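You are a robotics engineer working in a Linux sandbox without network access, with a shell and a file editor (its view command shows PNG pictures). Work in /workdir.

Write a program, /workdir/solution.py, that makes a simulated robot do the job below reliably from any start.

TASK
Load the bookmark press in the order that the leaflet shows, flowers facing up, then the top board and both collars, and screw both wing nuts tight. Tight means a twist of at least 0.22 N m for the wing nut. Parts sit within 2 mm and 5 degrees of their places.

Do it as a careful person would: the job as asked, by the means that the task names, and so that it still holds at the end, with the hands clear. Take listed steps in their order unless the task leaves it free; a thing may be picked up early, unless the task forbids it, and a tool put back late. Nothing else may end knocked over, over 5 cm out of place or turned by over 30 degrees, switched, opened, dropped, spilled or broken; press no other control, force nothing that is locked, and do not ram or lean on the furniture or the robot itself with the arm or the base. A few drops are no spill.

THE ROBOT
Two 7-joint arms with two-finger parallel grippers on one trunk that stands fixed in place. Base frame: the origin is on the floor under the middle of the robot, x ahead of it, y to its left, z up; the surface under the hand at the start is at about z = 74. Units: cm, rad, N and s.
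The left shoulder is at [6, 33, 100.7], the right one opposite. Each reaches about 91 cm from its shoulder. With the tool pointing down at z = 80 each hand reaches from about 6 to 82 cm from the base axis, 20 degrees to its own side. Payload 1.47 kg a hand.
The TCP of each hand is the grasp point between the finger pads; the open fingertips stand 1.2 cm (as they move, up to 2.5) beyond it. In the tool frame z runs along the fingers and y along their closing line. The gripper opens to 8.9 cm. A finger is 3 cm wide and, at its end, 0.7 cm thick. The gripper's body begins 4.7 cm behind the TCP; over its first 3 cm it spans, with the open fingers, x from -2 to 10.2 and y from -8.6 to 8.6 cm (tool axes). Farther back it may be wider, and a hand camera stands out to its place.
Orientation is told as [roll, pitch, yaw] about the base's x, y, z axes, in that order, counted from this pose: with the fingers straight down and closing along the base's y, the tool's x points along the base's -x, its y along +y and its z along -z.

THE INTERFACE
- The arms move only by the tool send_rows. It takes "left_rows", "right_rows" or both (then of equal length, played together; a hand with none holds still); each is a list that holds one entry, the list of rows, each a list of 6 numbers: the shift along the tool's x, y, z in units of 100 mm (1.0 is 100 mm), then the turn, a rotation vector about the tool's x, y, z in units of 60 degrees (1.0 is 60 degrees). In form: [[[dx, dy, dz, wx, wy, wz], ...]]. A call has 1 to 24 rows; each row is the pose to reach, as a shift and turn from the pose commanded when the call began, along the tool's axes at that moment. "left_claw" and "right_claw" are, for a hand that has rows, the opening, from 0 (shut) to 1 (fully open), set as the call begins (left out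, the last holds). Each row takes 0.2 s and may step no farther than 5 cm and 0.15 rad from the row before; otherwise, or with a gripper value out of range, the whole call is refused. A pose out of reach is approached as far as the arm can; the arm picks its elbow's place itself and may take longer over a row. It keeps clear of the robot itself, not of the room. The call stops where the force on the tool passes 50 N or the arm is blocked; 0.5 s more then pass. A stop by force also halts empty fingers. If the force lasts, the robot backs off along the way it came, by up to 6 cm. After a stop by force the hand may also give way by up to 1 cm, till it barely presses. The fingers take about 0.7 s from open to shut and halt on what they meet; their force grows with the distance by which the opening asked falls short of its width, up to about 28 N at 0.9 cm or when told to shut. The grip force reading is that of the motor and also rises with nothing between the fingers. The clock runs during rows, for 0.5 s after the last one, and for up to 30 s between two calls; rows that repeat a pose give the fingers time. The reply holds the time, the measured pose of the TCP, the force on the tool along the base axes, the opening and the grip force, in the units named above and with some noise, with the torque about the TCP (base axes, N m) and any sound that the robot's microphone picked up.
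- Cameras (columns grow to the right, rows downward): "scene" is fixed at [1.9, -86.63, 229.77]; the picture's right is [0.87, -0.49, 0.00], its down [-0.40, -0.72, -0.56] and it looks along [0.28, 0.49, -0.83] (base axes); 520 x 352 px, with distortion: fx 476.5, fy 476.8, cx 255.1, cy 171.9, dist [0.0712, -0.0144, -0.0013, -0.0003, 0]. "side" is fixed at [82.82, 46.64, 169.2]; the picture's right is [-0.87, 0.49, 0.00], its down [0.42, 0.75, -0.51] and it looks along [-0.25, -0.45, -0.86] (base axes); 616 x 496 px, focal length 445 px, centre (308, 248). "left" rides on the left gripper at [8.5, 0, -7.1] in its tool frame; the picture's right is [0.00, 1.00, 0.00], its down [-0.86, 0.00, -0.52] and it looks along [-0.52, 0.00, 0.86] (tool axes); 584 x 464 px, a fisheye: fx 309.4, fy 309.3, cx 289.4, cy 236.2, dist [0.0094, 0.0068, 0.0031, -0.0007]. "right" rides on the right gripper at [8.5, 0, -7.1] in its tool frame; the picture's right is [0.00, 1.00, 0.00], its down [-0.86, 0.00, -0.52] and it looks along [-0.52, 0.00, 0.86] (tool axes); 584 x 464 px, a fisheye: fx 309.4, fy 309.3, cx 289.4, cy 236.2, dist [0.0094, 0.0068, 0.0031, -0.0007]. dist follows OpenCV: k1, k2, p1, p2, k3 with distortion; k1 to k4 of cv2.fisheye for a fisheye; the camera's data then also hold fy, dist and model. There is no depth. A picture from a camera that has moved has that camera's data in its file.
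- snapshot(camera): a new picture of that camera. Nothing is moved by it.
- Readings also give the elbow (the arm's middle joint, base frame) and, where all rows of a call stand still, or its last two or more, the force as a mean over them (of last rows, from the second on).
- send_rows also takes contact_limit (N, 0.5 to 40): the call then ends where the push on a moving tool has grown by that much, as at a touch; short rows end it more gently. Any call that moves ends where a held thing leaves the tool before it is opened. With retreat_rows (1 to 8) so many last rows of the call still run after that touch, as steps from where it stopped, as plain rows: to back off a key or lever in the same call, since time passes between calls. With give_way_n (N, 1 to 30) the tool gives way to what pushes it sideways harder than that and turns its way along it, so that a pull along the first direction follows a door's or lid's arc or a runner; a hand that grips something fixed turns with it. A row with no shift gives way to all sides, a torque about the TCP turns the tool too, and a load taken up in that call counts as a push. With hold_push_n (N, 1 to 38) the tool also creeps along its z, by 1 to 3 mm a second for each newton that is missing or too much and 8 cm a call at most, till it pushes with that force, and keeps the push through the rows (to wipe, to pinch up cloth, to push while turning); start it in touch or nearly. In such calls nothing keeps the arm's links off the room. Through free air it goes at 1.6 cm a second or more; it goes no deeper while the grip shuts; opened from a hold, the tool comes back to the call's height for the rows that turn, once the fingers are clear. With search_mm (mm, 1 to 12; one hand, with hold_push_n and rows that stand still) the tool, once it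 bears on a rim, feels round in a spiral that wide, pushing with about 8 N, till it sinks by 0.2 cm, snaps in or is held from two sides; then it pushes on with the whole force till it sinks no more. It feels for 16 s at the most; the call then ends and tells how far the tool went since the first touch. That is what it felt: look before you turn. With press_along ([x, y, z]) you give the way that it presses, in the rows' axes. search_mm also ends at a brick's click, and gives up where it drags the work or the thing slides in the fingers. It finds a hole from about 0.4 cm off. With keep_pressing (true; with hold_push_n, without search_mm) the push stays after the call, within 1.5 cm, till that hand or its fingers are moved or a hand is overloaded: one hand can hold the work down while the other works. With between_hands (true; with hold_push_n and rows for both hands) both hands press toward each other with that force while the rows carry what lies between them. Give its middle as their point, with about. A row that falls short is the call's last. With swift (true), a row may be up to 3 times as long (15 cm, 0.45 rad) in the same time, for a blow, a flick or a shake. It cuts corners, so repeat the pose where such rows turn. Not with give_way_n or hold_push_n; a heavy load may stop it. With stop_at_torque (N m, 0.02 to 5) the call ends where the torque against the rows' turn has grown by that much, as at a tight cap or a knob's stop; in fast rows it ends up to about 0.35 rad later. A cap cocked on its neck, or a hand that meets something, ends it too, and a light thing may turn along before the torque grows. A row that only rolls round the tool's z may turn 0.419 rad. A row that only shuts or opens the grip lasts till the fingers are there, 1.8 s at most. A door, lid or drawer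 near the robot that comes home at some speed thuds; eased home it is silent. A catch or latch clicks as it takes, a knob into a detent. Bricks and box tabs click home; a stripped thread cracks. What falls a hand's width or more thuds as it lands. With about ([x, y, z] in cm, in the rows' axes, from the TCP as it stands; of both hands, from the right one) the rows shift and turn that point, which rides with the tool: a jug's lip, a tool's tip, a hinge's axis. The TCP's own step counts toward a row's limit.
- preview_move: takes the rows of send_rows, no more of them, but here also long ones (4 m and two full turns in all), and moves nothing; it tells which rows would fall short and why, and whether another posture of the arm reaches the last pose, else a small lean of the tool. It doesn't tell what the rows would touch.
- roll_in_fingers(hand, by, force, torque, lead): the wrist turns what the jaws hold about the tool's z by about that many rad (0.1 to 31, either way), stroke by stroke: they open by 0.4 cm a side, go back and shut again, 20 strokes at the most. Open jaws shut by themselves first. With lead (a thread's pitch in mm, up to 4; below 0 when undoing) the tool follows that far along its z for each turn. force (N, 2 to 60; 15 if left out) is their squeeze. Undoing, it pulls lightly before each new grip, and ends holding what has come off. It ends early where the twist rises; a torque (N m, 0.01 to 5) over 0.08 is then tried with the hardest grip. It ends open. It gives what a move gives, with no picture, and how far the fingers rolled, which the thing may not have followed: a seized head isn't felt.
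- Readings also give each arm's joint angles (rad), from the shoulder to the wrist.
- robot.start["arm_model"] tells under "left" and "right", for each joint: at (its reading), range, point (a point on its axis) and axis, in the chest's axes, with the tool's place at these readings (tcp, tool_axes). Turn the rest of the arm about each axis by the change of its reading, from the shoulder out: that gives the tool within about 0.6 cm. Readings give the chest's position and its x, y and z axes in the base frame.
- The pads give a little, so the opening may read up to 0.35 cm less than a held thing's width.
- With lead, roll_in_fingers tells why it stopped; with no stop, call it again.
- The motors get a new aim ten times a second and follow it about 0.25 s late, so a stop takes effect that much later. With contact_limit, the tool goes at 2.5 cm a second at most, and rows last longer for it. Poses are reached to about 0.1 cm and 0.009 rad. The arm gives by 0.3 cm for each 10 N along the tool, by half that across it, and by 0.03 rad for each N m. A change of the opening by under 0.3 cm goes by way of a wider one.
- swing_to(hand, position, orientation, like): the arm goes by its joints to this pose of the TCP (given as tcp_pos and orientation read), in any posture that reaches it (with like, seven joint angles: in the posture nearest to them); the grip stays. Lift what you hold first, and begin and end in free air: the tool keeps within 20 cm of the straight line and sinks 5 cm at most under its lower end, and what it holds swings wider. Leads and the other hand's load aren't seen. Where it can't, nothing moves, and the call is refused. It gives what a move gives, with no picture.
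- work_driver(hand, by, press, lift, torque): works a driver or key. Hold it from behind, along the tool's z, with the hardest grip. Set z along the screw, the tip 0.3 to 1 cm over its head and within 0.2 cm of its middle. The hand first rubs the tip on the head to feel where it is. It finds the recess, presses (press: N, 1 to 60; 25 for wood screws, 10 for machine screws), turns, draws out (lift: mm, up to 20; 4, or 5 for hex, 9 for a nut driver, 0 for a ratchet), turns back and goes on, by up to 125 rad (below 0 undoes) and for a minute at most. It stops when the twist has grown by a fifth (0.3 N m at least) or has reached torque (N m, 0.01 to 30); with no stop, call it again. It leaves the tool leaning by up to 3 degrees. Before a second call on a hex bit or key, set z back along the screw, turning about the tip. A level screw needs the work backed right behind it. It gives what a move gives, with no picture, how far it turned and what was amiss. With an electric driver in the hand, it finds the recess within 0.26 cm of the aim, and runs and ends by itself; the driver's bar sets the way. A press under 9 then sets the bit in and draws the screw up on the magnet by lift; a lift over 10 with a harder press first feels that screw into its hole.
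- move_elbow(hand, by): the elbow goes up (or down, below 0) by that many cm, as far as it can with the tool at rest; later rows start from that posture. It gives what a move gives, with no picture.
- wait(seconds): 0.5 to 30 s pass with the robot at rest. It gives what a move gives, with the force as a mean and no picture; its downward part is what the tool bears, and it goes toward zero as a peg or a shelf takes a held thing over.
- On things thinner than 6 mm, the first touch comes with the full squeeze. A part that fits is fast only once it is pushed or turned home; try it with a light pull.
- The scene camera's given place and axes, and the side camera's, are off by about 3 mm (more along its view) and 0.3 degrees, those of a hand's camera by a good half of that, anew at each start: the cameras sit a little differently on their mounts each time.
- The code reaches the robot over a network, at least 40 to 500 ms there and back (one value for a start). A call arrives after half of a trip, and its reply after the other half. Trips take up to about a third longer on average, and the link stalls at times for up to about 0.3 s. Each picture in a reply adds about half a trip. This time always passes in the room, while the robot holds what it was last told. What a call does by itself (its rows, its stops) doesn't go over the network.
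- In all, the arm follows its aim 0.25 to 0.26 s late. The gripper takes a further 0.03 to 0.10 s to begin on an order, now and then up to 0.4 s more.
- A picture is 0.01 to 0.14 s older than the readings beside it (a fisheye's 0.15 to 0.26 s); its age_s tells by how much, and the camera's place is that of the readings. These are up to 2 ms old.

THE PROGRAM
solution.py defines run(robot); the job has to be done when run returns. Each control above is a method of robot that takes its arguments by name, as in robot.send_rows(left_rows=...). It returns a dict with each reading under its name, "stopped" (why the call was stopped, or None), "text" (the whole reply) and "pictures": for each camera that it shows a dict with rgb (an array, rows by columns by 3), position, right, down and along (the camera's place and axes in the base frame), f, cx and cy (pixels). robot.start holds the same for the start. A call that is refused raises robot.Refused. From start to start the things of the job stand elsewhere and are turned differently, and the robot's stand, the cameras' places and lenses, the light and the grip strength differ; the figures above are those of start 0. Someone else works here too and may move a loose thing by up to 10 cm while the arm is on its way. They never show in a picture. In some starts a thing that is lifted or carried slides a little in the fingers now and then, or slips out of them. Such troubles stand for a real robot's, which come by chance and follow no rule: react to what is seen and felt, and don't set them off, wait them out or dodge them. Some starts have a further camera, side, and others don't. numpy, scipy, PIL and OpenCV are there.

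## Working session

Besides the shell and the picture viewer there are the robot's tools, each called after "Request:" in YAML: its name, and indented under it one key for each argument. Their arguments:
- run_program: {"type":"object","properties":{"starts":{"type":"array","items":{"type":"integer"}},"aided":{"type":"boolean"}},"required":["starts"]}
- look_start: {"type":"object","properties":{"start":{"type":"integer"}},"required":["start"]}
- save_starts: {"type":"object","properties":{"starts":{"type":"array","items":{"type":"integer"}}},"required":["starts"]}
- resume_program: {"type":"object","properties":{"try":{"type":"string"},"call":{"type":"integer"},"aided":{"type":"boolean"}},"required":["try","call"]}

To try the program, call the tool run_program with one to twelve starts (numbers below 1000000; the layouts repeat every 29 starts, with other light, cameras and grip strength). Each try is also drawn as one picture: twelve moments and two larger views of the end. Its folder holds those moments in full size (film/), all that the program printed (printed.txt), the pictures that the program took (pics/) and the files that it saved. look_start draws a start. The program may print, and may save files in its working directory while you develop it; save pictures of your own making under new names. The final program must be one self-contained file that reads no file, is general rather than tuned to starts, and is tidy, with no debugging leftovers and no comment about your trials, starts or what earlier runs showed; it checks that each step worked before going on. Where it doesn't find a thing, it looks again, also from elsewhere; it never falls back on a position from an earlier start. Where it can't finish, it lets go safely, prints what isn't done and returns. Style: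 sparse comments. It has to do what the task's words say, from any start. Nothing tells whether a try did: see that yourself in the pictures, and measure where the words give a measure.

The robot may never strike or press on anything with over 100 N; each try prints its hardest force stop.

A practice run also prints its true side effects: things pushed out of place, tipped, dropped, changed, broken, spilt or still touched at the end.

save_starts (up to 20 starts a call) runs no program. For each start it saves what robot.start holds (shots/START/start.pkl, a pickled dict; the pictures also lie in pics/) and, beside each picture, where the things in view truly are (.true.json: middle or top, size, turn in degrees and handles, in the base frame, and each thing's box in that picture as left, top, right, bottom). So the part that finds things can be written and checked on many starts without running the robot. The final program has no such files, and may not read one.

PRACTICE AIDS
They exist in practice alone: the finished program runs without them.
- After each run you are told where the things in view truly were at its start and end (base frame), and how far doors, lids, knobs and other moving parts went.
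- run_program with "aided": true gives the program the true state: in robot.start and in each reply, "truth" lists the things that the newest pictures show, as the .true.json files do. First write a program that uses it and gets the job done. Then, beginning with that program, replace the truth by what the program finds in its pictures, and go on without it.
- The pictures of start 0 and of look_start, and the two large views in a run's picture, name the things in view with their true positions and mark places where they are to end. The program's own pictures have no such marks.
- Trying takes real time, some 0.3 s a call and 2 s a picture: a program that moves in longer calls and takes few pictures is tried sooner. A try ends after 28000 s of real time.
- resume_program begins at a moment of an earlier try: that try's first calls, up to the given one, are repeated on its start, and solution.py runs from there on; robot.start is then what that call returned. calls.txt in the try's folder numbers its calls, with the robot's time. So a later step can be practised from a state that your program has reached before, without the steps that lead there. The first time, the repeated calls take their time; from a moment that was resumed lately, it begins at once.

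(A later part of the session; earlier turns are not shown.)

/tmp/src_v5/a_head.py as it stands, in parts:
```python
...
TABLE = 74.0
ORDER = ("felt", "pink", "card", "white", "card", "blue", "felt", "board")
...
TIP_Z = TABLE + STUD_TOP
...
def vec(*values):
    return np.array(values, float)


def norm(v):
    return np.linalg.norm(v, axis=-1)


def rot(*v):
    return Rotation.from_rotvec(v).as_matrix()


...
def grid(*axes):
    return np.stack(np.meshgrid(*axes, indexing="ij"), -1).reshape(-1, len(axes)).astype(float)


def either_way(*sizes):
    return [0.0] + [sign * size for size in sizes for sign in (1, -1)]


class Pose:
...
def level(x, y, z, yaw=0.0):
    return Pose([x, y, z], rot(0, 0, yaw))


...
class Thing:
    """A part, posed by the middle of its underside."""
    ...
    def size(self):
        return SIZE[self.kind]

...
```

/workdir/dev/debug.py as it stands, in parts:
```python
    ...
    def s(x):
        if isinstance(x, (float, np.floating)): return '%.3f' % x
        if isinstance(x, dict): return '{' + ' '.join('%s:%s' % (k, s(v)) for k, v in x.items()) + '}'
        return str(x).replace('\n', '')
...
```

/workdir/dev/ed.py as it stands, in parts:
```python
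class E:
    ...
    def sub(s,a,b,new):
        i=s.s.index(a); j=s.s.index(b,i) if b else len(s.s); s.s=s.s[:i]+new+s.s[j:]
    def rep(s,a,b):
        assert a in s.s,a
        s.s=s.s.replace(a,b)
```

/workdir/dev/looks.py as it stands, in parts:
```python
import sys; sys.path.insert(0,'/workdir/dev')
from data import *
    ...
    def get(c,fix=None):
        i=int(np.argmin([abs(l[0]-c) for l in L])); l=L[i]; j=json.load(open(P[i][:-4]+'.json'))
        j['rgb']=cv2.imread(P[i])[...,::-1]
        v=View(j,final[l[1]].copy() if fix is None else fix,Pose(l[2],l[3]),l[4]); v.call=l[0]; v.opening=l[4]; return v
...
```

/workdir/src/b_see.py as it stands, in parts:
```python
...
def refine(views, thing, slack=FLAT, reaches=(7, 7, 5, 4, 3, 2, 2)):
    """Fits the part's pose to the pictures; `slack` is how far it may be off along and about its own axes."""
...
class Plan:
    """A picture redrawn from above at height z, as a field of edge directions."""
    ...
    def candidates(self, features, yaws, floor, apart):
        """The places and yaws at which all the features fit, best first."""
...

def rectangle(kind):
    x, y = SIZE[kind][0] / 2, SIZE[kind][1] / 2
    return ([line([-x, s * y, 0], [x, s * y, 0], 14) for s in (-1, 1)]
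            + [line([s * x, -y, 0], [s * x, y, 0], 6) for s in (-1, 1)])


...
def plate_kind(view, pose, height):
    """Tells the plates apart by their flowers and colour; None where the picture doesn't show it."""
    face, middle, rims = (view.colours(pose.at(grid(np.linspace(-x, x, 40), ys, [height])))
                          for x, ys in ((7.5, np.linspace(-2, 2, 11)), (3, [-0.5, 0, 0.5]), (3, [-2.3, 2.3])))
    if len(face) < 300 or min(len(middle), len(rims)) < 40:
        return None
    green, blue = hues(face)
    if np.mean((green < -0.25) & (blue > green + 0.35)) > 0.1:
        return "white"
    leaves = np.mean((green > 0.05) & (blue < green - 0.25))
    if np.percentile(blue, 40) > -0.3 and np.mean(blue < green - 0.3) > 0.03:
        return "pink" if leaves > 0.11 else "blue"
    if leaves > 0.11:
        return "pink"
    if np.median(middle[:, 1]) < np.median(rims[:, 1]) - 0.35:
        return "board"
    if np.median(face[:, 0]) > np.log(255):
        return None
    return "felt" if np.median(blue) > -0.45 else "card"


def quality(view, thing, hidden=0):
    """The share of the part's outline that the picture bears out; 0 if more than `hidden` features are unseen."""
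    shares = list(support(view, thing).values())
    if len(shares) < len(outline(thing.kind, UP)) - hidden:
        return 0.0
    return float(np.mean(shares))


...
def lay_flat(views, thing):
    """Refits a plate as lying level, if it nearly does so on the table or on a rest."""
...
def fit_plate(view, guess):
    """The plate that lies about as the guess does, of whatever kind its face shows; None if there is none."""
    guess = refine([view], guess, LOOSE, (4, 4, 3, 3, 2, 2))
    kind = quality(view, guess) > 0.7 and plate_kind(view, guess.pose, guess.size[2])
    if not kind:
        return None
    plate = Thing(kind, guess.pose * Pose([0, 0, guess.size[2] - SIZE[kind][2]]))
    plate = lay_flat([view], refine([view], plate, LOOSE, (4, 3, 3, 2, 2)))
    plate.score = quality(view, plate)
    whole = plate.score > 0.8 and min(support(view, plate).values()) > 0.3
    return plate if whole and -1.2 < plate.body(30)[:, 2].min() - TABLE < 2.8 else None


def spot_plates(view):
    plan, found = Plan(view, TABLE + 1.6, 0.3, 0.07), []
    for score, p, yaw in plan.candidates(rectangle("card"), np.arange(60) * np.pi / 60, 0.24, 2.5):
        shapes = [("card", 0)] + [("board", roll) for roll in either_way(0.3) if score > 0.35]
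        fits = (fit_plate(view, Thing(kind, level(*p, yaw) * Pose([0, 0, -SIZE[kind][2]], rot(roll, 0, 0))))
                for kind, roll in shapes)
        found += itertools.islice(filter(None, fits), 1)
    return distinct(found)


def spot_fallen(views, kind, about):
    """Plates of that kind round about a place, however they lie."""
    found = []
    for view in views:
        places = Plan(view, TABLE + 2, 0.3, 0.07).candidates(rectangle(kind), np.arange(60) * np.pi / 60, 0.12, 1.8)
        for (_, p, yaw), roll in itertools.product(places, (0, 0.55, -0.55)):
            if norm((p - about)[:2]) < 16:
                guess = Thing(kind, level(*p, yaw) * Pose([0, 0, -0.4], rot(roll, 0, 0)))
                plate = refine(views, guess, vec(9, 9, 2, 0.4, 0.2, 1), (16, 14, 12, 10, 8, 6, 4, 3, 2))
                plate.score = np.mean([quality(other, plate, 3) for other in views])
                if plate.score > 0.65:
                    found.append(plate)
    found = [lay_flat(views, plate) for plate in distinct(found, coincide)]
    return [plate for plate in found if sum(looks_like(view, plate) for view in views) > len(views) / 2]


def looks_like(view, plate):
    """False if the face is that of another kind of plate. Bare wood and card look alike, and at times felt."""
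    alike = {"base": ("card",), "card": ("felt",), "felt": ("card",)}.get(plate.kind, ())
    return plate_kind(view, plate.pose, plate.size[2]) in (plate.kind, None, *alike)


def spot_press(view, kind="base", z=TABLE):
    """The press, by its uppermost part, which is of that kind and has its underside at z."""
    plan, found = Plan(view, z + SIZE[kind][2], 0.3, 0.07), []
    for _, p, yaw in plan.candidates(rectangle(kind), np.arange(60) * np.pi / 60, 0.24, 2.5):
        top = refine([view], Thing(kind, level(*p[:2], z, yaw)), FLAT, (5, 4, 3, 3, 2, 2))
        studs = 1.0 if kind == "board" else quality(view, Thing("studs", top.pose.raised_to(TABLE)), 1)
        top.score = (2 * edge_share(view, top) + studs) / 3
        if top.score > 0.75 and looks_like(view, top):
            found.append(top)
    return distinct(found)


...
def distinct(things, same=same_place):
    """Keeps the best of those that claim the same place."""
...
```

```bash
cd /workdir && sed -n 1,450p src/d_job.py
```

```text
# ---------------------------------------------------------------- the job


class Job:
    def __init__(self, robot):
        self.robot = robot
        self.arms = [Arm(robot, side) for side in ("left", "right")]
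        self.active = self.arms[0]
        self.loose, self.rests, self.leaflet, self.base = [], [], None, None
        self.layers, self.nudged = [], []
        self.on_stud = {-1: [], 1: []}
        self.steps = list(ORDER + ("collar", "collar", "nut", "nut"))

    # ---- the table and what is on it

    @property
    def load(self):
        return sum(SIZE[kind][2] for kind in self.layers)

    @property
    def top(self):
        return TABLE + SIZE["base"][2] + self.load

    def lid(self):
        """The uppermost flat part of the press."""
        kind = (["base"] + self.layers)[-1]
        return Thing(kind, self.base.pose.raised_to(self.top - SIZE[kind][2]))

    def tip(self, end):
        return self.base.pose.at([end * STUD_X, 0, STUD_TOP])

    def cloud(self, without=None, press=True, small=True):
        """Points on everything that a hand could run into."""
        parts = [t.body() for t in self.loose if t is not without and (small or not t.small)] + [np.zeros((0, 3))]
        for rest in self.rests:
            parts.append(rest.pose.at(grid([-6.6, -5.8, 5.8, 6.6], np.linspace(-16.5, 16.5, 56), [RAIL_TOP])))
            parts.append(rest.pose.at(grid(np.linspace(-6, 6, 21), [-16.4, -15.8, -15.2, 15.2, 15.8, 16.4], [0.4])))
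        if self.leaflet:
            face = grid(np.linspace(0, 1, 30), np.linspace(-21, 21, 43))
            parts.append(self.leaflet.at(np.c_[13.4 * face[:, 0], face[:, 1], 26.5 * face[:, 0]]))
            parts.append(self.leaflet.at(grid(np.linspace(0, 19.3, 30), [-21, 21], [0.4])))
        if self.base and press:
            if without is not self.base:
                face = self.lid().body()[::2] * [1, 1, 0]
                parts += [self.base.body()] + [face + z * UP for z in np.linspace(TABLE, self.top - 0.15, 7)]
            for end, fitted in self.on_stud.items():
                radius, top = ((0.3, STUD_TOP), (1.0, STUD_TOP), (1.9, STUD_TOP + 2.1))[len(fitted)]
                parts += [self.base.pose.at(arc(end * STUD_X, z, radius, 12)[0]) for z in np.arange(top, 2, -0.7)]
        return np.concatenate(parts)

    def on_press(self, plate):
        return norm(self.base.pose.local(plate.pose.p)[:2]) < 1.0 and plate.pose.p[2] < self.top + 0.5

    def crowds_press(self, thing):
        return self.base.covers(thing.body(), 2.0).any()

    def spot_loose(self, view):
        """The collars and nuts that stand on the table or on the top board, and not on a stud."""
        found, closed = [], "board" in self.layers
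        for part in spot_small(view):
            rises = np.linspace(1, self.top - TABLE + 2.5 * closed, 6)[:, None]
            sight = part.pose.p + rises * (view.camera.p - part.pose.p) / (view.camera.p[2] - TABLE)
            if self.open_ground(part) and not self.base.covers(sight, 0.2).any():
                found.append(part)
        for part in spot_small(view, self.top) if closed else ():
            if self.lid().covers(part.pose.p) and all(norm((part.pose.p - self.tip(end))[:2]) > (1, 1.5, 3)[len(fitted)]
                                                      for end, fitted in self.on_stud.items()):
                found.append(part)
        return found

    def merge(self, sightings):
        """One part for each place at which some were seen, of the kind that most sightings give."""
        things = []
        for best in distinct(sightings):
            group = [s for s in sightings if same_place(s, best)]
            kind = max({s.kind for s in group}, key=lambda k: sum(s.score for s in group if s.kind == k))
            thing = max((s for s in group if s.kind == kind), key=lambda s: s.score)
            things.append(Thing(kind, thing.pose, sum(s.score for s in group if s.kind == kind)))
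        return things

    def notice(self, found):
        """Takes sightings into the list of loose parts."""
        for thing in found:
            twins = [t for t in self.loose if same_place(t, thing) and (t.kind == thing.kind or t.small or coincide(t, thing))]
            mistaken = any(t.kind != thing.kind and t.score > thing.score for t in twins)
            if not mistaken and (thing.small or not self.on_press(thing)):
                self.loose = [t for t in self.loose if t not in twins] + [thing]

    def forget(self, thing):
        self.loose = [t for t in self.loose if t is not thing]

    def parts(self, kind):
        return sorted((t for t in self.loose if t.kind == kind), key=lambda t: -t.score)

    def open_ground(self, thing):
        if self.leaflet and (abs(self.leaflet.local(thing.pose.p)[:2] - [20, 0]) < [20, 21.5]).all():
            return False
        return not any(t.covers(thing.pose.p, 0.5) for t in self.loose if not t.small)

    def lookouts(self, arm):
        return [pointing_down([x, y * arm.sign, 104], 0, lean)
                for x, y, lean in ((47, 36, 0.1), (66, 36, 0.45), (64, 9, 0.45), (47, 9, 0.1))]

    def survey(self):
        """Finds everything, and calibrates both hand cameras on the plates."""
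        views, close, plates, bases = [], [], [], []
        for arm in self.arms:
            arm.swing_home()
        for arm in self.arms:
            for pose in self.lookouts(arm):
                self.travel(arm, pose)
                views.append(arm.look())
                plates += spot_plates(views[-1])
                bases += spot_press(views[-1])
            middle = min([t.pose.p for t in plates] or [pose.p], key=lambda p: norm(p[:2] - [52, 28 * arm.sign]))
            for twist, z in ((-2.1, 92), (0, 88), (2.1, 92)):
                self.travel(arm, pointing_down([*middle[:2], z], arm.bearing(middle) + twist))
                close.append(arm.look())
                plates += spot_plates(close[-1])
        plates = self.merge(plates)
        bases = [b for b in self.merge(bases) if not any(same_place(b, t) for t in plates)]
        self.base = max(bases, key=lambda t: t.score, default=None)
        views, wide = views + close, views
        on_rails = [Thing(t.kind, level(*t.pose.p[:2], TABLE + RAIL_TOP, t.pose.yaw)) for t in plates
                    if t.kind != "board" and abs(t.pose.p[2] - TABLE - RAIL_TOP) < 0.7 and t.pose.tilt < 0.1]
        calibrate(views, on_rails + [self.base] * bool(self.base))
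        self.loose = plates = [lay_flat(views, refine(views, t, LOOSE)) for t in plates]
        self.rests, self.leaflet = spot_rests(wide, plates), spot_leaflet(wide)
        if not self.base:
            self.find_base()
        self.loose += self.merge([part for view in wide for part in self.spot_loose(view)])
        debug_world(self)  #DBG

    def views_round(self, about):
        """Pictures of a place from three sides."""
        arm = min(self.arms, key=lambda a: norm(about - a.shoulder))
        for turn, height in ((0, 22), (1.2, 26), (-1.2, 26)):
            for lean in np.arange(0, 0.9, 0.15):
                head = arm.bearing(about) + (0 if lean else turn)
                pose = pointing_down(np.r_[about[:2], TABLE + height] - 28 * lean * heading(head + turn / 3), head, lean)
                if arm.reaches(pose.p, pose.R) and clearance(pose, hand_boxes(FULL_OPENING), self.cloud()) > 2:
                    self.travel(arm, pose)
                    yield arm.look()
                    break

    def sweep(self, about=None):
        """Pictures of the table: first from round about a place, then of all of it."""
        if about is not None:
            yield from self.views_round(about)
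        for shift in ([0, 0, 0], [-6, 7, -7]):
            for arm in sorted(self.arms, key=lambda a: a is not self.active):
                for pose in self.lookouts(arm):
                    self.travel(arm, pose.moved(vec(*shift) * [1, arm.sign, 1]))
                    yield arm.look()

    def spot_base(self, view):
        top = (self.lid().kind, self.lid().pose.p[2]) if self.base else ()
        found = [t for t in spot_press(view, *top) if not any(same_place(t, other) for other in self.loose)]
        if found:
            self.adopt_base(found[0].pose)
        return bool(found)

    def find_base(self):
        for view in self.sweep(self.base and self.base.pose.p):
            if self.spot_base(view):
                return
        raise Trouble("the press base is nowhere to be seen")

    def adopt_base(self, pose):
        if self.base and pose.R[:, 0] @ self.base.pose.R[:, 0] < 0:
            pose = pose * level(0, 0, 0, np.pi)
        self.base = Thing("base", level(*pose.p[:2], TABLE, pose.yaw))

    def search(self, kind, about=None):
        """Looks about until one more part of that kind is known."""
        count, small = len(self.parts(kind)), kind in ("collar", "nut")
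        if about is not None and not small:
            self.notice(spot_fallen(list(self.views_round(about)), kind, about))
        views = self.sweep(about if small else None)
        while len(self.parts(kind)) <= count and (view := next(views, None)):
            self.notice(self.spot_loose(view) if small else spot_plates(view))
        debug("searched", kind, [(t.pose.p, t.pose.tilt, t.score) for t in self.parts(kind)])  #DBG
        if not self.parts(kind):
            raise Trouble(f"no {kind} is to be seen")

    # ---- getting about

    def route(self, arm, target):
        """The corners of a way up, across and down, no higher than it takes to pass over everything."""
        start, cloud = arm.aim, self.cloud()
        boxes = hand_boxes(arm.opening if arm.held else FULL_OPENING, arm.held)
        best = (-1, None)
        for back, z in itertools.product((0, 10), min(start.p[2], target.p[2]) + np.arange(0, 20, 1.5)):
            ends = [pose.raised_to(max(z, pose.p[2])) for pose in (start, target)]
            if back:
                ends[1:1] = [end.moved(-back * heading(arm.bearing(end.p))) for end in ends]
            way = [pose for a, b in zip(ends, ends[1:]) for pose in [a] + arm.steps(a, b, 1.5)]
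            gap = min(clearance(pose, boxes, cloud) for pose in way)
            gap = min(gap, min(pose.at(finger_corners(arm.opening))[:, 2].min() for pose in way) - TABLE)
            best = max(best, (gap, ends), key=lambda b: b[0])
            if gap > 1.1:
                break
        corners = [start]
        for corner in best[1]:
            if min(norm(corner.p - other.p) + turn_between(corner, other) for other in (corners[-1], target)) > 0.01:
                corners.append(corner)
        return corners[1:] + [target]

    def travel(self, arm, target):
        """Sends the other arm home and brings this one to the target, an empty hand open. False if it falls short."""
        if self.active is not arm:
            self.travel(self.active, self.active.home)
        self.active = arm
        for again in (False, True):
            if again:
                arm.rise(3)
            if again or arm.elbow_sag > 0.7:
                arm.raise_elbow()
            if not arm.go(*self.route(arm, target), opening=None if arm.held else FULL_OPENING):
                return True
        return False

    def arrive(self, arm, target):
        if not self.travel(arm, target):
            arm.dead_ends.append(target)
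            raise Unreached

    # ---- choosing a grip

    def can_be_at(self, arm, tool, rise, boxes, cloud, gap=0.25):
        way = [tool, tool.moved(rise * UP)]
        return all(arm.reaches(pose.p, pose.R) and clearance(pose, boxes, cloud) > gap for pose in way)

    def takes(self, thing, plain, without=None):
        """The (arm, grip) pairs that get hold of the part where it lies, the best first."""
        ways, places, turns = grips(thing.kind)
        p, R = thing.pose.at(places), thing.pose.R @ turns
        options = []
        for arm in self.arms:
            usable = arm.reaches(p, R) & arm.reaches(p + 5 * UP, R)
            effort = 0.12 * abs(arm.twist(p, R)) + 0.015 * norm(p - arm.shoulder) + 0.3 * (arm is not self.active)
            options += [(ways[i].cost + effort[i], arm, ways[i]) for i in np.flatnonzero(usable) if ways[i].plain or not plain]
        cloud = self.cloud(without or thing)
        for _, arm, grip in sorted(options, key=lambda option: option[0]):
            tool = thing.pose * grip.pose
            if thing.pose.at(grip.feet)[:, 2].min() > TABLE and all(
                    self.can_be_at(arm, tool, 5, hand_boxes(opening), cloud, 0.2) for opening in (grip.opening, grip.width)):
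                yield arm, grip

    def seats(self, kind, base=None):
        """The poses that the part may end in."""
        base = base or self.base.pose
        top = SIZE["base"][2] + self.load
        if kind not in ("collar", "nut"):
            return [base * level(0, 0, top, yaw) for yaw in (0, np.pi)]
        return [base * level(end * STUD_X, 0, top + (kind == "nut"), yaw) for end, fitted in self.on_stud.items()
                if len(fitted) == (kind == "nut") for yaw in np.arange(12) * np.pi / 6]

    def seat_for(self, arm, kind, held, base=None):
        """The seat that this arm gets to best with the part as it is held, or None."""
        cloud, boxes = self.cloud(press=False), hand_boxes(FULL_OPENING)
        tools = [(seat, seat * held.inv()) for seat in self.seats(kind, base)]
        for seat, tool in sorted(tools, key=lambda t: abs(arm.twist(t[1].p, t[1].R)) + 0.05 * norm(t[1].p - arm.shoulder)):
            turns = [Pose(tool.p, rot(0, 0, a) @ tool.R) for a in ((-1.6, -0.8, 0, 0.8, 1.6) if kind == "nut" else (0,))]
            if all(self.can_be_at(arm, pose, TIP_Z + 1.5 - seat.p[2], boxes, cloud, 0.8) for pose in turns):
                return seat
        return None

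    def straight_way(self, thing):
        """An arm and grip with which the part goes from where it lies onto the press."""
        return next(((arm, grip) for arm, grip in self.takes(thing, True)
                     if self.seat_for(arm, thing.kind, grip.pose.inv())), None)

    def free_places(self, arm):
        """The places at which the held part can be put down, the nearest first."""
        held, cloud, now = arm.held, self.cloud(), arm.pose * arm.held.pose
        places = [level(*spot) for spot in grid(np.arange(38, 74, 3), np.arange(-45, 46, 3), [TABLE], np.arange(12) * np.pi / 6)]
        if not held.small:
            places += [rest.pose * level(0, y, RAIL_TOP, yaw) for rest in self.rests for y in SLOTS for yaw in (0, np.pi)]
        places.sort(key=lambda at: norm(at.p - now.p) + 4 * abs(wrap(at.yaw - now.yaw)) - 12 * (at.p[2] > TABLE))
        room, hand = [part_box(Thing(held.kind, Pose([0, 0, 0])))], hand_boxes(arm.opening + 1.5)
        for place in places:
            tool = place * held.pose.inv()
            near = min(norm((place.p - other.shoulder)[:2]) for other in self.arms) < 69
            if not (near and arm.reaches(tool.p, tool.R) and Thing(held.kind, place).body(9)[:, 0].min() > 35):
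                continue
            lift, gap = (0.3, 0.15) if place.p[2] > TABLE else (0, 1.5)
            if clearance(place.moved(lift * UP), room, cloud) > gap and self.can_be_at(arm, tool.moved(0.3 * UP), 4, hand, cloud):
                yield place

    # ---- taking and putting down

    def recognise(self, arm, thing):
        """The part as the hand's camera shows it, if it is about where it was thought to be."""
        views, reaches = [arm.look()], (12, 9, 7, 5, 4, 3, 2, 2)
        if thing.small:
            found = [t for t in spot_small(views[0], thing.pose.p[2]) if t.kind == thing.kind and same_place(t, thing)]
            fits = (fit_small(views[0], thing.kind, t.pose.p, (7, 7, 5, 4, 3, 2, 2)) for t in found + [thing])
            return next((fit for fit in fits if support(views[0], fit).get(0, 0) > 0.6), None)
        if thing is self.base:
            return self.base if self.sight_press(views[0]) else None
        seen = lay_flat(views, refine(views, thing, LOOSE, reaches))
        if seen.pose.tilt > 0.01 or not borne_out(views[0], seen):
            here, across = arm.aim, heading(seen.pose.yaw + np.pi / 2)
            self.travel(arm, here.moved(4 * UP + 5 * across * np.sign(across @ (arm.shoulder - here.p))))
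            views.append(arm.look())
            self.arrive(arm, here)
            seen = best_fit(views, [seen, thing], reaches)
        debug_seen(views[0], thing, seen)  #DBG
        return seen if any(borne_out(view, seen) for view in views) else None

    def plate_in_hand(self, arm, view):
        """Measures how the held plate sits in the fingers. False if the picture doesn't show it there."""
        tries = grid([0, -1, 1, -2, 2], [0, -0.35, 0.35], [0, -0.12, 0.12, -0.3, 0.3])
        best, pivot = (0.0, None), Pose([0, 0, arm.held.pose.p[2]])
        for x, z, pitch in sorted(tries, key=lambda t: norm(t / [1, 0.35, 0.12])):
            guess = view.tool * pivot * Pose([x, 0, z], rot(0, pitch, 0)) * pivot.inv() * arm.held.pose
            fit = refine([view], Thing(arm.held.kind, guess), vec(1.5, 0.1, 0.3, 0.002, 0.15, 0.02), (9, 7, 5, 4, 3, 2, 2))
            shares = list(support(view, fit).values()) or [0]
            best = max(best, (0.7 * np.mean(shares) + 0.3 * min(shares), fit), key=lambda b: b[0])
            if best[0] > 0.75:
                break
        if best[0] > 0.5:
            arm.held.pose = view.tool.inv() * best[1].pose
        debug_held(arm, view, best)  #DBG
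        return best[0] > 0.5

    def small_in_hand(self, arm, view, first=False):
        """Measures where the held collar or nut sits. False if it has slid, for one picture can't tell which way."""
        guess = Thing(arm.held.kind, view.tool * arm.held.pose)
        fit = refine([view], guess, vec(0.3, 0.3, 0.005, 0.001, 0.001, 0.1), (6, 5, 4, 3, 2, 2))
        change = fit.pose.p - guess.pose.p
        steady = norm(change) < (0.35 if first else 0.16) and support(view, fit).get(0, 0) > 0.6
        debug("small", fit.kind, arm.held.pose.p, (view.tool.inv() * fit.pose).p, support(view, fit), steady)  #DBG
        if steady:
            arm.held.pose = view.tool.inv() * fit.pose.moved(0 * change if first else -0.5 * change)
        else:  #DBG
            debug_draw(view, fit, "small")  #DBG
        return steady

    def in_hand(self, arm, view):
        seen = self.small_in_hand(arm, view) if arm.held.small else self.plate_in_hand(arm, view)
        if not seen:
            arm.check_hold()
        return seen

    def approach(self, arm, thing, tool):
        """Looks at the part from over the tool's pose. False if it lies so differently that it needs a new plan."""
        before, hand, cloud = thing.pose, hand_boxes(FULL_OPENING), self.cloud(thing)
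        height = next((z for z in (5, 6.5) if clearance(tool.moved(z * UP), hand, cloud) > 0.4), 8)
        self.arrive(arm, tool.moved(height * UP))
        seen = self.recognise(arm, thing)
        if not seen:
            self.forget(thing)
            raise Lost(before.p)
        yaw = before.yaw + (0 if thing.kind == "collar" else wrap(seen.pose.yaw - before.yaw, np.pi))
        thing.pose = seen.pose * level(0, 0, 0, yaw - seen.pose.yaw)
        change = before.inv() * thing.pose
        return norm(change.p) < 0.5 and norm(rotvec(change.R)) < (0.2 if thing.small else 0.05)

    def grasp(self, arm, grip, thing):
        """Shuts the fingers on the part. False if that has to be planned anew."""
        if not self.approach(arm, thing, thing.pose * grip.pose):
            return False
        tool = thing.pose * grip.pose
        arm.go(tool.moved((thing.size[2] + 1.2) * UP), opening=grip.opening, stride=1.5)
        if not (arm.feel_to(tool) and arm.pose.p[2] > tool.p[2] + 0.25):
            arm.set_jaws(0)
            if 0.8 * grip.width - 0.3 < arm.opening < grip.width + (3 if grip.skew else 0.4):
                return True
            arm.set_jaws(grip.opening)
        arm.go(tool.moved(5 * UP))
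        return False

    def lift(self, arm, thing):
        """Lifts the part that the fingers have just shut on; they have centred it, and turned a plate square to them."""
        held = arm.pose.inv() * thing.pose
        if not thing.small:
            bite, across = Pose([0, 0, held.p[2]]), held.R[:, 1] * np.sign(held.R[1, 1])
            held = bite * Pose([0, 0, 0], rot_onto(across, vec(0, 1, 0))) * bite.inv() * held
        held.p[1] = 0
        arm.held, arm.held_width = Thing(thing.kind, held), arm.opening
        self.forget(thing)
        if thing.small:
            self.small_in_hand(arm, arm.look(), first=True)
        on_studs = any(thing.covers(self.tip(end)) for end in (-1, 1))
        arm.rise(TIP_Z + 3 - thing.pose.p[2] if on_studs else 2.5, stride=1.0)
        if not thing.small:
            self.in_hand(arm, arm.look())

    def set_down(self, arm, place):
        self.arrive(arm, (place * arm.held.pose.inv()).moved(2 * UP))
        if not arm.held.small:
            self.in_hand(arm, arm.look())
        tool = place * arm.held.pose.inv()
        arm.go(tool.moved(1.5 * UP))
        arm.feel_to(tool.moved(-0.1 * UP), limit=3)
        self.loose.append(Thing(arm.held.kind, place, 1.0))
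        arm.let_go(arm.opening + 1.5)
        arm.rise(4, stride=2)

    def restage(self, arm):
        """Puts the held part down, if it can be at a place from which it goes straight onto the press."""
        handy = (place for place in itertools.islice(self.free_places(arm), 300) if self.straight_way(Thing(arm.held.kind, place)))
        place = next(handy, None) or next(self.free_places(arm), None)
        debug("restage", place and place.p)  #DBG
        if not place:
            raise Trouble(f"there is no room to put the {arm.held.kind} down")
        self.set_down(arm, place)

    def drags(self, thing):
        """Ways to draw a part under the fingertips to where it is easy to grip: (arm, tool poses, its last place)."""
        cloud, flat = self.cloud(thing), level(*thing.pose.p[:2], TABLE, thing.pose.yaw)
        room, hand = [part_box(Thing(thing.kind, Pose([0, 0, 0])))], hand_boxes(0 if thing.small else 2)
        offsets, slides = ([0], [0]) if thing.small else (either_way(6.5), either_way(6, 11, 16))
        moves = grid([3, 5, 7, 9, 12, 15], np.arange(16) * np.pi / 8, offsets, slides)
        for far, way, x, slide in sorted(moves, key=lambda move: move[0] + abs(move[3])):
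            path = [Thing(thing.kind, pose) for pose in trail(flat, x, slide * flat.R[:, 0], far * heading(way))]
            overlaps = [part.covers(cloud).sum() for part in path[::3]]
            if np.diff(overlaps).max() > 0 or clearance(path[-1].pose, room, cloud) < 1.0:
                continue
            if not any(grip.cost < 2.5 for _, grip in itertools.islice(self.takes(path[-1], False, thing), 1)):
                continue
            for lean, turn, arm in itertools.product((0, 0.35, 0.65, 0.95), either_way(0.5, 1.57), self.arms):
                tool = pointing_down(thing.pose.at([x, 0, thing.size[2]]), arm.bearing(flat.p) + turn, lean)
                tool = tool * Pose([1.5 * (lean > 0), 0, -fingertip(2)])
                tools = [part.pose * flat.inv() * tool for part in path]
                sunk = tools[-1].moved((TABLE - thing.pose.p[2]) * UP)
                if all(self.can_be_at(arm, pose, 5, hand, cloud) for pose in (tool, tools[10], sunk)):
                    debug("drag", thing.kind, thing.pose.p, thing.pose.tilt, slide, far, way, x, lean, turn, arm.side, path[-1].pose.p, path[-1].pose.yaw)  #DBG
                    yield arm, tools, path[-1].pose

    def shoves(self, thing):
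        """Ways to push a plate along from one of its ends, past the press if it leans on that. As for drags."""
        flat, half = Thing(thing.kind, level(*thing.pose.p[:2], TABLE, thing.pose.yaw)), np.array(thing.size[:2]) / 2
        cloud = self.cloud(thing)
        for spare_small, far, end in grid([True, False], [10, 7, 13, 4], [-1, 1]):
            goal = Thing(thing.kind, flat.pose * Pose([-end * far, 0, 0]))
            obstacles = ((self.cloud(thing, False, spare_small), 0.5), (self.cloud(thing, small=False), -1.8))
            blocked = any(goal.covers(points, grow).sum() > flat.covers(points, grow).sum() for points, grow in obstacles)
            if blocked or goal.body(9)[:, 0].min() < 27:
                continue
            low = max(TABLE, thing.pose.at(grid([end], [-1, 1], [0]) * [*half, 0])[:, 2].min())
            for aside, turn, arm in itertools.product(either_way(0.7, 1.4, 2.1), (1.57, -1.57, 0, 3.14), self.arms):
                way = line([end * (half[0] + 2.5), aside, 0], [end * (half[0] + 1 - far), aside, 0], 21)[0]
                tools = [pointing_down(flat.pose.at(p), flat.pose.yaw + turn).raised_to(low + fingertip(0)) for p in way]
                if all(self.can_be_at(arm, tool, 5, hand_boxes(0), cloud) for tool in tools[::4]):
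                    debug("shove", thing.kind, thing.pose.p, thing.pose.tilt, far, end, aside, turn, arm.side, goal.pose.p)  #DBG
                    yield arm, tools + tools[-3:-2], goal.pose
```

```bash
cd /workdir && sed -n 451,850p src/d_job.py
```

```text
    def nudge(self, thing):
        """Shoves or drags an awkward part, by a means that has not yet failed on it. False if there is none."""
        for means in (self.shoves, self.drags)[::1 if self.crowds_press(thing) and not thing.small else -1]:
            if any(means == used and norm(thing.pose.p - where) < 1.5 for used, where in self.nudged):
                continue
            for arm, tools, goal in itertools.islice(means(thing), 1):
                if not self.approach(arm, thing, tools[0]):
                    return True
                dragging = means == self.drags
                arm.set_jaws(2 if dragging and not thing.small else 0)
                arm.go(tools[0].moved(1.5 * UP), stride=1)
                arm.feel_to(tools[0].moved((-1.0 if dragging else -0.3) * UP), limit=2)
                poses = [tool.raised_to(arm.aim.p[2] + 0.1) for tool in tools[:1] * 2 + tools]
                if dragging:
                    arm.play(poses, hold_push_n=4, press_along=(-UP @ arm.aim.R).tolist())
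                else:
                    arm.play(poses, contact_limit=8)
                arm.rise(5, stride=1)
                self.nudged.append((means, thing.pose.p))
                self.forget(thing)
                raise Lost(goal.p)
        return False

    def fetch(self, kind):
        """Ends with such a part in a hand that can fit it, after putting it down nearer if need be."""
        for _ in range(10):
            parts = self.parts(kind)[:self.steps.count(kind)]
            if not parts:
                self.search(kind)
                continue
            parts = [t for t in parts if not t.small and self.crowds_press(t)] or parts
            plans = [(*way, t) for t in parts for way in [self.straight_way(t)] if way]
            straight = bool(plans)
            plans = plans or [(*way, t) for t in parts for way in itertools.islice(self.takes(t, False), 1)]
            arm, grip, thing = min(plans, key=lambda plan: plan[1].cost + 0.3 * (plan[0] is not self.active),
                                   default=(None, None, parts[0]))
            awkward = not grip or (grip.cost > 3.5 and not thing.small)
            if awkward and self.nudge(thing):
                continue
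            if not grip:
                raise Trouble(f"the {kind} lies where no grip gets it")
            debug("fetch", kind, thing.pose.p, arm.side, straight, "cost", grip.cost, "skew", grip.skew, grip.pose.p)  #DBG
            if self.grasp(arm, grip, thing):
                self.lift(arm, thing)
                if straight:
                    return arm
                self.restage(arm)
        raise Trouble(f"the {kind} could not be gripped")

    # ---- the press

    def stud_reach(self, base):
        """The reach to spare for a hand upright over the farther stud."""
        tools = [pointing_down(base.at([end * STUD_X, 0, STUD_TOP + 4.3]), 0) for end in (-1, 1)]
        return min(max(arm.spare_reach(tool.p, tool.R) for arm in self.arms) for tool in tools)

    def draw_press_near(self):
        """Slides the press a little toward the robot if a stud is out of reach."""
        for _ in range(4):
            if self.stud_reach(self.base.pose) > 1.2:
                return
            cloud, start = self.cloud(press=False), self.base.pose
            goals = [level(*start.p + far * heading(way), start.yaw + turn) for far, way, turn in
                     grid([1, 2, 3, 4, 6, 9], np.arange(16) * np.pi / 8, np.linspace(-0.3, 0.3, 7))]
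            goals.sort(key=lambda g: norm(g.p - start.p) + 8 * abs(wrap(g.yaw - start.yaw)))
            goal = next((g for g in goals if self.stud_reach(g) > 2
                         and clearance(g, [part_box(Thing("base", Pose([0, 0, 0])))], cloud) > 0.5), None)
            way = goal and next(((arm, grip) for arm, grip in self.takes(self.base, False) if not grip.skew
                                 and self.can_be_at(arm, goal * grip.pose, 5, hand_boxes(FULL_OPENING), cloud)), None)
            if not way:
                break
            arm, grip = way
            debug("draw", start.p, start.yaw, goal.p, goal.yaw, arm.side, grip.cost, grip.pose.p)  #DBG
            if self.grasp(arm, grip, self.base):
                arm.go(goal * self.base.pose.inv() * arm.aim, stride=0.5)
                arm.set_jaws(FULL_OPENING)
                self.adopt_base(goal)
                arm.rise(8)
                self.locate_press(arm)
        raise Trouble("the studs are out of reach")

    def sight_tip(self, view, end):
        tip = spot_tip(view, self.tip(end))
        if tip is not None:
            self.base.pose = self.base.pose.moved(tip - self.tip(end))
        return tip is not None

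    def sight_press(self, view):
        """Measures the press anew, first by its uppermost part and then by its studs. False if it isn't there."""
        lid = refine([view], self.lid(), FLAT, (9, 7, 5, 4, 3, 2, 2))
        debug("lid", lid.kind, self.lid().pose.local(lid.pose.p), wrap(lid.pose.yaw - self.base.pose.yaw), support(view, lid), plate_kind(view, lid.pose, lid.size[2]))  #DBG
        if edge_share(view, lid) < 0.6 or not looks_like(view, lid):
            debug_draw(view, lid, "lid")  #DBG
            return False
        before = self.base.pose  #DBG
        ends = [[-STUD_X, 0, 0], [STUD_X, 0, 0]]
        if norm(lid.pose.at(ends) - self.lid().pose.at(ends)).max() > 0.25:
            self.adopt_base(lid.pose)
        near = np.sign(self.base.pose.local(view.camera.p)[0])
        if norm((view.camera.p - self.tip(near))[:2]) < 4:
            self.sight_tip(view, near)
        if not self.on_stud[-1] + self.on_stud[1]:
            studs = refine([view], Thing("studs", self.base.pose), vec(0.1, 0.1, 0.005, 0.001, 0.001, 0.01), (4, 3, 3, 2, 2))
            debug("studs", before.local(studs.pose.at(ends)) - ends, support(view, studs))  #DBG
            self.adopt_base(studs.pose)
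        return True

    def overlook(self, arm, aside=0.0):
        """A picture along the press, with the camera over one of its studs or that far to the side."""
        poses = []
        for back, side, turn in grid([0, 4, 8], [-aside, aside], [0, np.pi]):
            p = self.base.pose.at([0.3 * aside * np.cos(turn), side, STUD_TOP + 4.5 + 0.5 * aside])
            poses.append(pointing_down(p - back * heading(arm.bearing(p)), self.base.pose.yaw + turn))
        self.travel(arm, min(poses, key=lambda pose: 99 * (not arm.reaches(pose.p, pose.R))
                             + norm(pose.p - arm.aim.p) + 20 * turn_between(pose, arm.aim)))
        view = arm.look()
        if arm.held:
            view.hide(Thing(arm.held.kind, view.tool * arm.held.pose).body(9, 0.2))
        return view

    def locate_press(self, arm):
        """Looks at the press, past any part in the hand, and searches for it if it has been moved."""
        view = self.overlook(arm, 12.0 if arm.held and not arm.held.small else 0.0)
        if not (self.sight_press(view) or self.spot_base(view)):
            if arm.held:
                self.restage(arm)
            self.find_base()

    # ---- plates

    def stack(self, arm):
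        """Slips the held plate over the studs and lets it go on the stack. False if it needs a new grip."""
        kind, located = arm.held.kind, False
        for attempt in range(8):
            seat = arm.held and self.seat_for(arm, kind, arm.held.pose)
            if not seat:
                break
            on_base, before = self.base.pose.inv() * seat, arm.held.pose
            self.arrive(arm, seat.raised_to(TIP_Z + 0.9) * before.inv())
            view = arm.look()
            if not self.in_hand(arm, view):
                break
            if norm(arm.held.pose.p - before.p) > 0.25 or turn_between(arm.held.pose, before) > 0.03:
                continue
            aligned = self.sight_tip(view, np.sign(self.base.pose.local(view.camera.p)[0])) or located
            if aligned and self.thread_on(arm, self.base.pose * on_base):
                arm.let_go(6.8)
                if not self.landed(arm, kind):
                    raise Lost(seat.p)
                return True
            if attempt % 2 or not aligned:
                self.locate_press(arm)
                located = True
        return False

    def thread_on(self, arm, seat):
        """Lowers the plate down the studs. False, with the plate clear of them, if it catches."""
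        before = arm.held.pose
        over, entered = (seat.raised_to(TIP_Z + gap) * before.inv() for gap in (0.5, -1.5))
        if norm((over.p - arm.aim.p)[:2]) + 9 * turn_between(over, arm.aim) > 0.3:
            arm.go(over.moved(0.3 * UP), stride=1)
        caught = arm.feel_to(over, entered, limit=2.5)
        self.in_hand(arm, arm.look())
        change = before.inv() * arm.held.pose
        if caught or norm(rotvec(change.R)) > 0.04 or abs(change.p[2]) > 0.5:
            debug("caught", (arm.pose * arm.held.pose).p[2] - TIP_Z, change.p, rotvec(change.R))  #DBG
            arm.go(over.moved(1.5 * UP), stride=1)
            return False
        lowest = min(arm.pose.at(finger_corners(arm.opening))[:, 2].min() - 0.1, (arm.pose * arm.held.pose).p[2])
        arm.feel_to(arm.aim.moved((seat.p[2] - lowest) * UP))
        return True

    def landed(self, arm, kind):
        """Whether such a plate is now seen on top of the stack."""
        self.layers.append(kind)
        if any(self.sight_press(self.overlook(arm, aside)) for aside in (0, 4)):
            return True
        self.layers.pop()
        return False

    # ---- collars and nuts

    def on_tip(self, arm, end, twist, held):
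        """The upright tool's pose when the part that it holds at `held` rests on the stud's tip."""
        R = pointing_down(self.tip(end), arm.bearing(self.tip(end)) + twist).R
        return Pose(self.tip(end) - R @ held, R)

    def look_at_stud(self, arm, end):
        tool = self.on_tip(arm, end, 0.0, vec(7.5, 0, 4.1))
        self.arrive(arm, tool)
        return arm.look()

    def touch_stud(self, arm, end, twist, depth):
        """Lowers the held part onto the stud, by `depth` at most. Gives the tool's pose at the tip, or None."""
        for _ in range(3):
            if not arm.held or not self.can_fit(arm, end):
                break
            view = self.look_at_stud(arm, end)
            if not self.in_hand(arm, view):
                break
            if not self.sight_tip(view, end):
                self.locate_press(arm)
                continue
            tool = self.on_tip(arm, end, twist, arm.held.pose.p)
            arm.go(tool.moved(1.3 * UP), tool.moved(0.5 * UP), stride=2)
            if not self.in_hand(arm, arm.look()):
                break
            tool = self.on_tip(arm, end, twist, arm.held.pose.p)
            arm.feel_to(tool.moved(0.3 * UP), tool.moved(-depth * UP), limit=3)
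            debug("touch", arm.held.kind, arm.pose.p - tool.p)  #DBG
            if arm.pose.p[2] > tool.p[2] - 0.12:
                arm.wriggle()
                debug("wriggled", arm.pose.p - tool.p)  #DBG
            return tool
        return None

    def can_fit(self, arm, end):
        tool = self.on_tip(arm, end, 0.0, vec(0, 0, 4))
        return arm.reaches(tool.p, tool.R, 0.3)

    def free_stud(self, arm):
        """The stud that the held part is to go on."""
        seat = self.seat_for(arm, arm.held.kind, arm.held.pose)
        return seat and int(np.sign(self.base.pose.local(seat.p)[0]))

    def stud_is_at(self, end, p):
        """The press slides with a part that is on its stud."""
        self.base.pose = self.base.pose.moved((p - self.tip(end)) * [1, 1, 0])

    def fit_collar(self, arm):
        end, depth = self.free_stud(arm), TIP_Z - self.top
        for _ in range(4):
            tool = end and self.touch_stud(arm, end, 0.0, depth + 0.1)
            if not tool:
                break
            if 0.3 < tool.p[2] - arm.pose.p[2] < depth - 0.2:
                arm.feel_to(arm.aim.raised_to(tool.p[2] - depth - 0.1), limit=3)
            if tool.p[2] - arm.pose.p[2] > depth - 0.6:
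                self.stud_is_at(end, arm.pose.at(arm.held.pose.p))
                arm.let_go(4)
                if not self.collar_landed(arm, end):
                    raise Lost(self.tip(end))
                return True
            arm.go(tool.moved(1.3 * UP), stride=1)
        return False

    def collar_landed(self, arm, end):
        """Whether a collar is now seen round the stud."""
        arm.go(arm.aim.raised_to(TIP_Z + 4.1))
        for _ in range(2):
            view = self.look_at_stud(arm, end)
            found = self.sight_tip(view, end)
            seat = self.base.pose * Pose([end * STUD_X, 0, self.top - TABLE])
            collar = refine([view], Thing("collar", seat), FLAT, (5, 4, 3, 2, 2))
            debug("collar landed", found, collar.pose.p - seat.p, support(view, collar))  #DBG
            if found and norm(collar.pose.p - seat.p) < 0.25 and support(view, collar).get(0, 0) > 0.6:
                self.on_stud[end].append("collar")
                return True
            debug_draw(view, collar, "collar")  #DBG
            self.locate_press(arm)
        return False

    def fit_nut(self, arm):
        """Starts the held nut on a stud, where it has caught when half a turn draws it down, and screws it tight."""
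        end = self.free_stud(arm)
        for _ in range(4):
            tool = end and self.touch_stud(arm, end, np.pi / 2, 0.5)
            if not tool:
                break
            arm.roll(np.pi, 0.14, hold_push_n=3, stop_at_torque=0.15)
            debug("nut sunk", arm.pose.p - tool.p)  #DBG
            if 0.13 < tool.p[2] - arm.pose.p[2] < 0.6:
                nut = Thing("nut", (arm.pose * arm.held.pose).raised_to(TIP_Z - LEAD_IN - PITCH / 2))
                arm.held = None
                self.on_stud[end].append("nut")
                self.screw_down(arm, end, nut)
                self.tighten(arm, end, nut)
                return True
            arm.roll(-np.pi, 0.14)
            arm.go(tool.moved(1.3 * UP), stride=1)
        return False

    def take_wings(self, arm, end, nut):
        """Lets go of the nut, turns back if the wrist needs room, and shuts the fingers on the wings."""
        for again in (False, True, True):
            arm.ease_off()
            arm.roll(-np.pi * (arm.twist(arm.aim.p, arm.aim.R) < -0.7), 0.41, pause=3, opening=7.0)
            view = arm.look()
            guess = Thing("nut", nut.pose * level(0, 0, 0, again * wing_yaw(view, nut)))
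            seen = refine([view], guess, vec(0.3, 0.3, 0.005, 0.001, 0.001, 0.3), (7, 6, 5, 4, 3, 2, 2))
            debug("nutfit", seen.pose.p, seen.pose.p - nut.pose.p, "dyaw", wrap(seen.pose.yaw - nut.pose.yaw, np.pi), support(view, seen))  #DBG
            if support(view, seen).get(0, 0) > 0.6:
                nut.pose = seen.pose
            self.stud_is_at(end, nut.pose.p)
            head = arm.aim.yaw + wrap(nut.pose.yaw - arm.aim.yaw, np.pi)
            arm.go(pointing_down(nut.pose.p + (HUB_TOP + fingertip(0.3) + 0.3) * UP, head))
            arm.set_jaws(0)
            if 0.05 < arm.opening < 0.6:
                return
        self.on_stud[end].pop()
        arm.set_jaws(7.0)
        raise Lost(nut.pose.p)

    def turn_nut(self, arm, nut, angle, step, **options):
        """Turns the nut, and counts how far down the thread it has gone."""
        before = arm.pose.yaw
        arm.roll(angle, step, **options)
        turned = wrap(before - arm.pose.yaw - angle / 2) + angle / 2
        nut.pose = level(*nut.pose.p[:2], nut.pose.p[2] - PITCH * turned / (2 * np.pi), arm.pose.yaw)

    def screw_down(self, arm, end, nut):
        """Runs the nut down to its collar by half turns, with a light hand."""
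        for _ in range(20):
            self.take_wings(arm, end, nut)
            gap = nut.pose.p[2] - self.top - SIZE["collar"][2]
            if gap < 0.02:
                return
            room = min(np.pi, arm.twist(arm.aim.p, arm.aim.R) + 2.4, 2 * np.pi * gap / PITCH)
            self.turn_nut(arm, nut, room, 0.14, hold_push_n=1.5, stop_at_torque=0.08)
            debug("STROKE z", nut.pose.p[2], "by hand", arm.pose.p[2] - fingertip(arm.opening) - HUB_TOP, arm.reply["stopped"])  #DBG
        raise Trouble("a wing nut binds on its stud")

    def tighten(self, arm, end, nut):
        """Turns the nut on in small steps. A push down and toward its middle keeps the press from turning along."""
        inward, twists = -4 * end * self.base.pose.R[:, 0], [0.0]
        while len(twists) < 50 and np.mean(twists[-2:]) < TIGHT and sum(t > 0.2 for t in twists) < 10:
            if arm.twist(arm.aim.p, arm.aim.R) < (-2.3 if twists[-1] > 0.1 else -1.2):
                self.take_wings(arm, end, nut)
            for push in (6, 12, 18, 25, 25) if arm.push < 25 else ():
                arm.bear_down(push, inward * push / 25)
            self.turn_nut(arm, nut, 0.12 if twists[-1] > 0.1 or len(twists) < 3 else 0.3, 0.05, hold_push_n=25)
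            moving = arm.reading("wrist_torque")[2]  #DBG
            arm.bear_down(25, inward)
            twists.append(arm.reading("wrist_torque")[2])
            debug("TIGHT", len(twists), twists[-1], moving, "F", self.base.pose.R.T @ arm.reading("ft_force") * [end, 1, 1], "z", nut.pose.p[2], "by hand", arm.pose.p[2] - fingertip(arm.opening) - HUB_TOP, "op", arm.opening)  #DBG
        arm.ease_off()
        arm.set_jaws(7.0)
        arm.rise(4)
        if np.mean(twists[-3:]) < 0.28:
            raise Trouble("a wing nut would not tighten")
        debug("base before", self.base.pose.p, np.degrees(self.base.pose.yaw))  #DBG
        self.locate_press(arm)
        debug("base after", self.base.pose.p, np.degrees(self.base.pose.yaw))  #DBG

    # ---- all of it

    def fell_into_place(self, kind, where):
        ends = [end for end in (-1, 1) if norm((where - self.tip(end))[:2]) < 1 and not self.on_stud[end]]
        if kind == "collar":
            return any(self.collar_landed(self.active, end) for end in ends)
        return kind != "nut" and norm((where - self.base.pose.p)[:2]) < 1 and self.landed(self.active, kind)

    def install(self, kind):
        fit = {"collar": self.fit_collar, "nut": self.fit_nut}.get(kind, self.stack)
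        for _ in range(12):
            try:
                if self.active.held:
                    self.restage(self.active)
                self.draw_press_near()
                if fit(self.fetch(kind)):
                    debug("DONE", kind)  #DBG
                    return
            except Unreached:
                debug("UNREACHED", kind)  #DBG
                continue
            except Lost as lost:
                debug("LOST", kind, lost.args[0])  #DBG
                if self.fell_into_place(kind, lost.args[0]):
                    return
                self.search(kind, lost.args[0])
        raise Trouble(f"the {kind} would not go on")

    def withdraw(self):
        """Puts down what is still held and takes the hand away."""
        arm = self.active
        with contextlib.suppress(Trouble, Lost, Unreached):
            if arm.held:
                self.restage(arm)
        if not arm.held:
            arm.set_jaws(max(arm.opening, 5.0))
            arm.rise(4)
        self.travel(arm, arm.home)


def run(robot):
    job = debug_start(Job(robot))
    try:
        job.survey()
        while job.steps:
            job.install(job.steps[0])
            job.steps.pop(0)
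    except (Trouble, Unreached, robot.Refused) as trouble:
        print(f"Not done: {', '.join(job.steps)} ({trouble})")
    job.withdraw()
```

```bash
cd /workdir && cp -r src /tmp/src_v6 && cat > /tmp/e1.py <<'EOF'
import sys; sys.path.insert(0,'/workdir/dev')
from ed import E
with E('src/b_see.py') as e:
    e.rep('''    """Tells the plates apart by their flowers and colour; None where the picture doesn't show it."""''',
          '''    """Tells the plates apart by their flowers and colour. None if too little of the face is in sight."""''')
    e.rep('''    if np.median(face[:, 0]) > np.log(255):
        return None
''','''    if np.median(face[:, 0]) > np.log(255):
        return "glare"
''')
    e.rep('''    if not kind:
        return None
    plate = Thing(kind, guess''','''    if kind not in ORDER:
        return None
    plate = Thing(kind, guess''')
    e.sub('def spot_fallen(', 'def spot_press(', '''def spot_fallen(views, kind, about):
    """Plates of that kind round about a place: lying, leaning on something, or propped up on a stud."""
    found = []
    postures = {TABLE + 2: grid(either_way(0.55), [0], [0]), TIP_Z - 1.5: grid([0], either_way(0.35), [0])}
    for view, (z, tilts) in itertools.product(views, postures.items()):
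        places = Plan(view, z, 0.3, 0.07).candidates(rectangle(kind), PLATE_YAWS, 0.12, 1.8)
        for (_, p, yaw), tilt in itertools.product(places, tilts):
            if norm((p - about)[:2]) < 16:
                guess = Thing(kind, level(*p, yaw) * Pose([0, 0, -0.4], rot(*tilt)))
                plate = refine(views, guess, vec(9, 9, 2, 0.4, 0.2, 1), (16, 14, 12, 10, 8, 6, 4, 3, 2))
                plate.score = np.mean([quality(other, plate, 3) for other in views])
                if plate.score > 0.65:
                    found.append(plate)
    found = [lay_flat(views, plate) for plate in distinct(found, coincide)]
    return [plate for plate in found if sum(looks_like(view, plate) for view in views) > len(views) / 2]


def looks_like(view, plate):
    """False if the face is that of another kind of plate. Bare wood, card and felt may look alike."""
    alike = {"base": ("card", "glare"), "card": ("felt", "glare"), "felt": ("card", "glare")}.get(plate.kind, ())
    return plate_kind(view, plate.pose, plate.size[2]) in (plate.kind, None, *alike)


''')
    e.s = e.s.replace('np.arange(60) * np.pi / 60', 'PLATE_YAWS')
    e.rep('''def rectangle(kind):''','''PLATE_YAWS = np.arange(60) * np.pi / 60


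def rectangle(kind):''')
EOF
cat dev/ed.py; cat dev/looks.py; python /tmp/e1.py; ls; grep -n "searched\|INJECT\|LOST" */018_start223/log.txt | tail
```

```text
class E:
    def __init__(s,p): s.p='/workdir/'+p; s.s=open(s.p).read()
    def __enter__(s): return s
    def __exit__(s,t,*a):
        if not t: open(s.p,'w').write(s.s)
    def sub(s,a,b,new):
        i=s.s.index(a); j=s.s.index(b,i) if b else len(s.s); s.s=s.s[:i]+new+s.s[j:]
    def rep(s,a,b):
        assert a in s.s,a
        s.s=s.s.replace(a,b)
import sys; sys.path.insert(0,'/workdir/dev')
from data import *
import json,os
def looks(run):
    run=glob.glob(f'/workdir/runs/{run}*')[0]
    L=pickle.load(open(run+'/looks.pkl','rb')); P=sorted(glob.glob(run+'/pics/*.png')); P=P[len(P)-len(L):]
    final={l[1]:l[5] for l in L}
    def get(c,fix=None):
        i=int(np.argmin([abs(l[0]-c) for l in L])); l=L[i]; j=json.load(open(P[i][:-4]+'.json'))
        j['rgb']=cv2.imread(P[i])[...,::-1]
        v=View(j,final[l[1]].copy() if fix is None else fix,Pose(l[2],l[3]),l[4]); v.call=l[0]; v.opening=l[4]; return v
    get.calls=[l[0] for l in L]; get.dir=run
    return get
def crop(v,ths,centre,half=45,k=5,load=0):
    im=draw(v,ths,k,load); c=((v.pixel(centre)+.5)*k).astype(int); h=half*k
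    im=cv2.copyMakeBorder(im,h,h,h,h,cv2.BORDER_CONSTANT); c=np.clip(c,0,[im.shape[1]-2*h,im.shape[0]-2*h]); im=im[c[1]:c[1]+2*h,c[0]:c[0]+2*h].copy()
    cv2.putText(im,str(getattr(v,'call','')),(4,16),0,.55,(0,0,255),2); return im
def sheet(ims,n=4,name='a'):
    ims=list(ims)
    while len(ims)%n: ims.append(0*ims[0])
    cv2.imwrite(f'/workdir/view/{name}.png',np.vstack([np.hstack(ims[i:i+n]) for i in range(0,len(ims),n)]))
dev
pics
runs
shots
solution.py
src
start0
view
61:[55] LOST pink [ 48.743 -28.549  83.594]
65:[61] searched pink [(array([ 50.154, -29.873,  75.116]), np.float64(0.11058960769943285), np.float64(1.0))]
121:[112] INJECT card [ 55.092 -10.404  83.531] base [-5.75  -0.008  9.531] yaw -0.041
124:[114] LOST card [55.09 -6.67 85.58]
128:[120] searched card [(array([47.408, 22.693, 75.202]), np.float64(0.001645708259866925), 3.8036740558292284), (array([ 55.059, -10.353,  80.163]), np.float64(0.37502837538612066), np.float64(0.9868551587301587))]
162:[148] INJECT white [55.167  1.023 83.883] base [5.671 0.088 9.883] yaw 0.026
165:[150] LOST white [55.08 -2.73 85.65]
190:[193] searched white []
```

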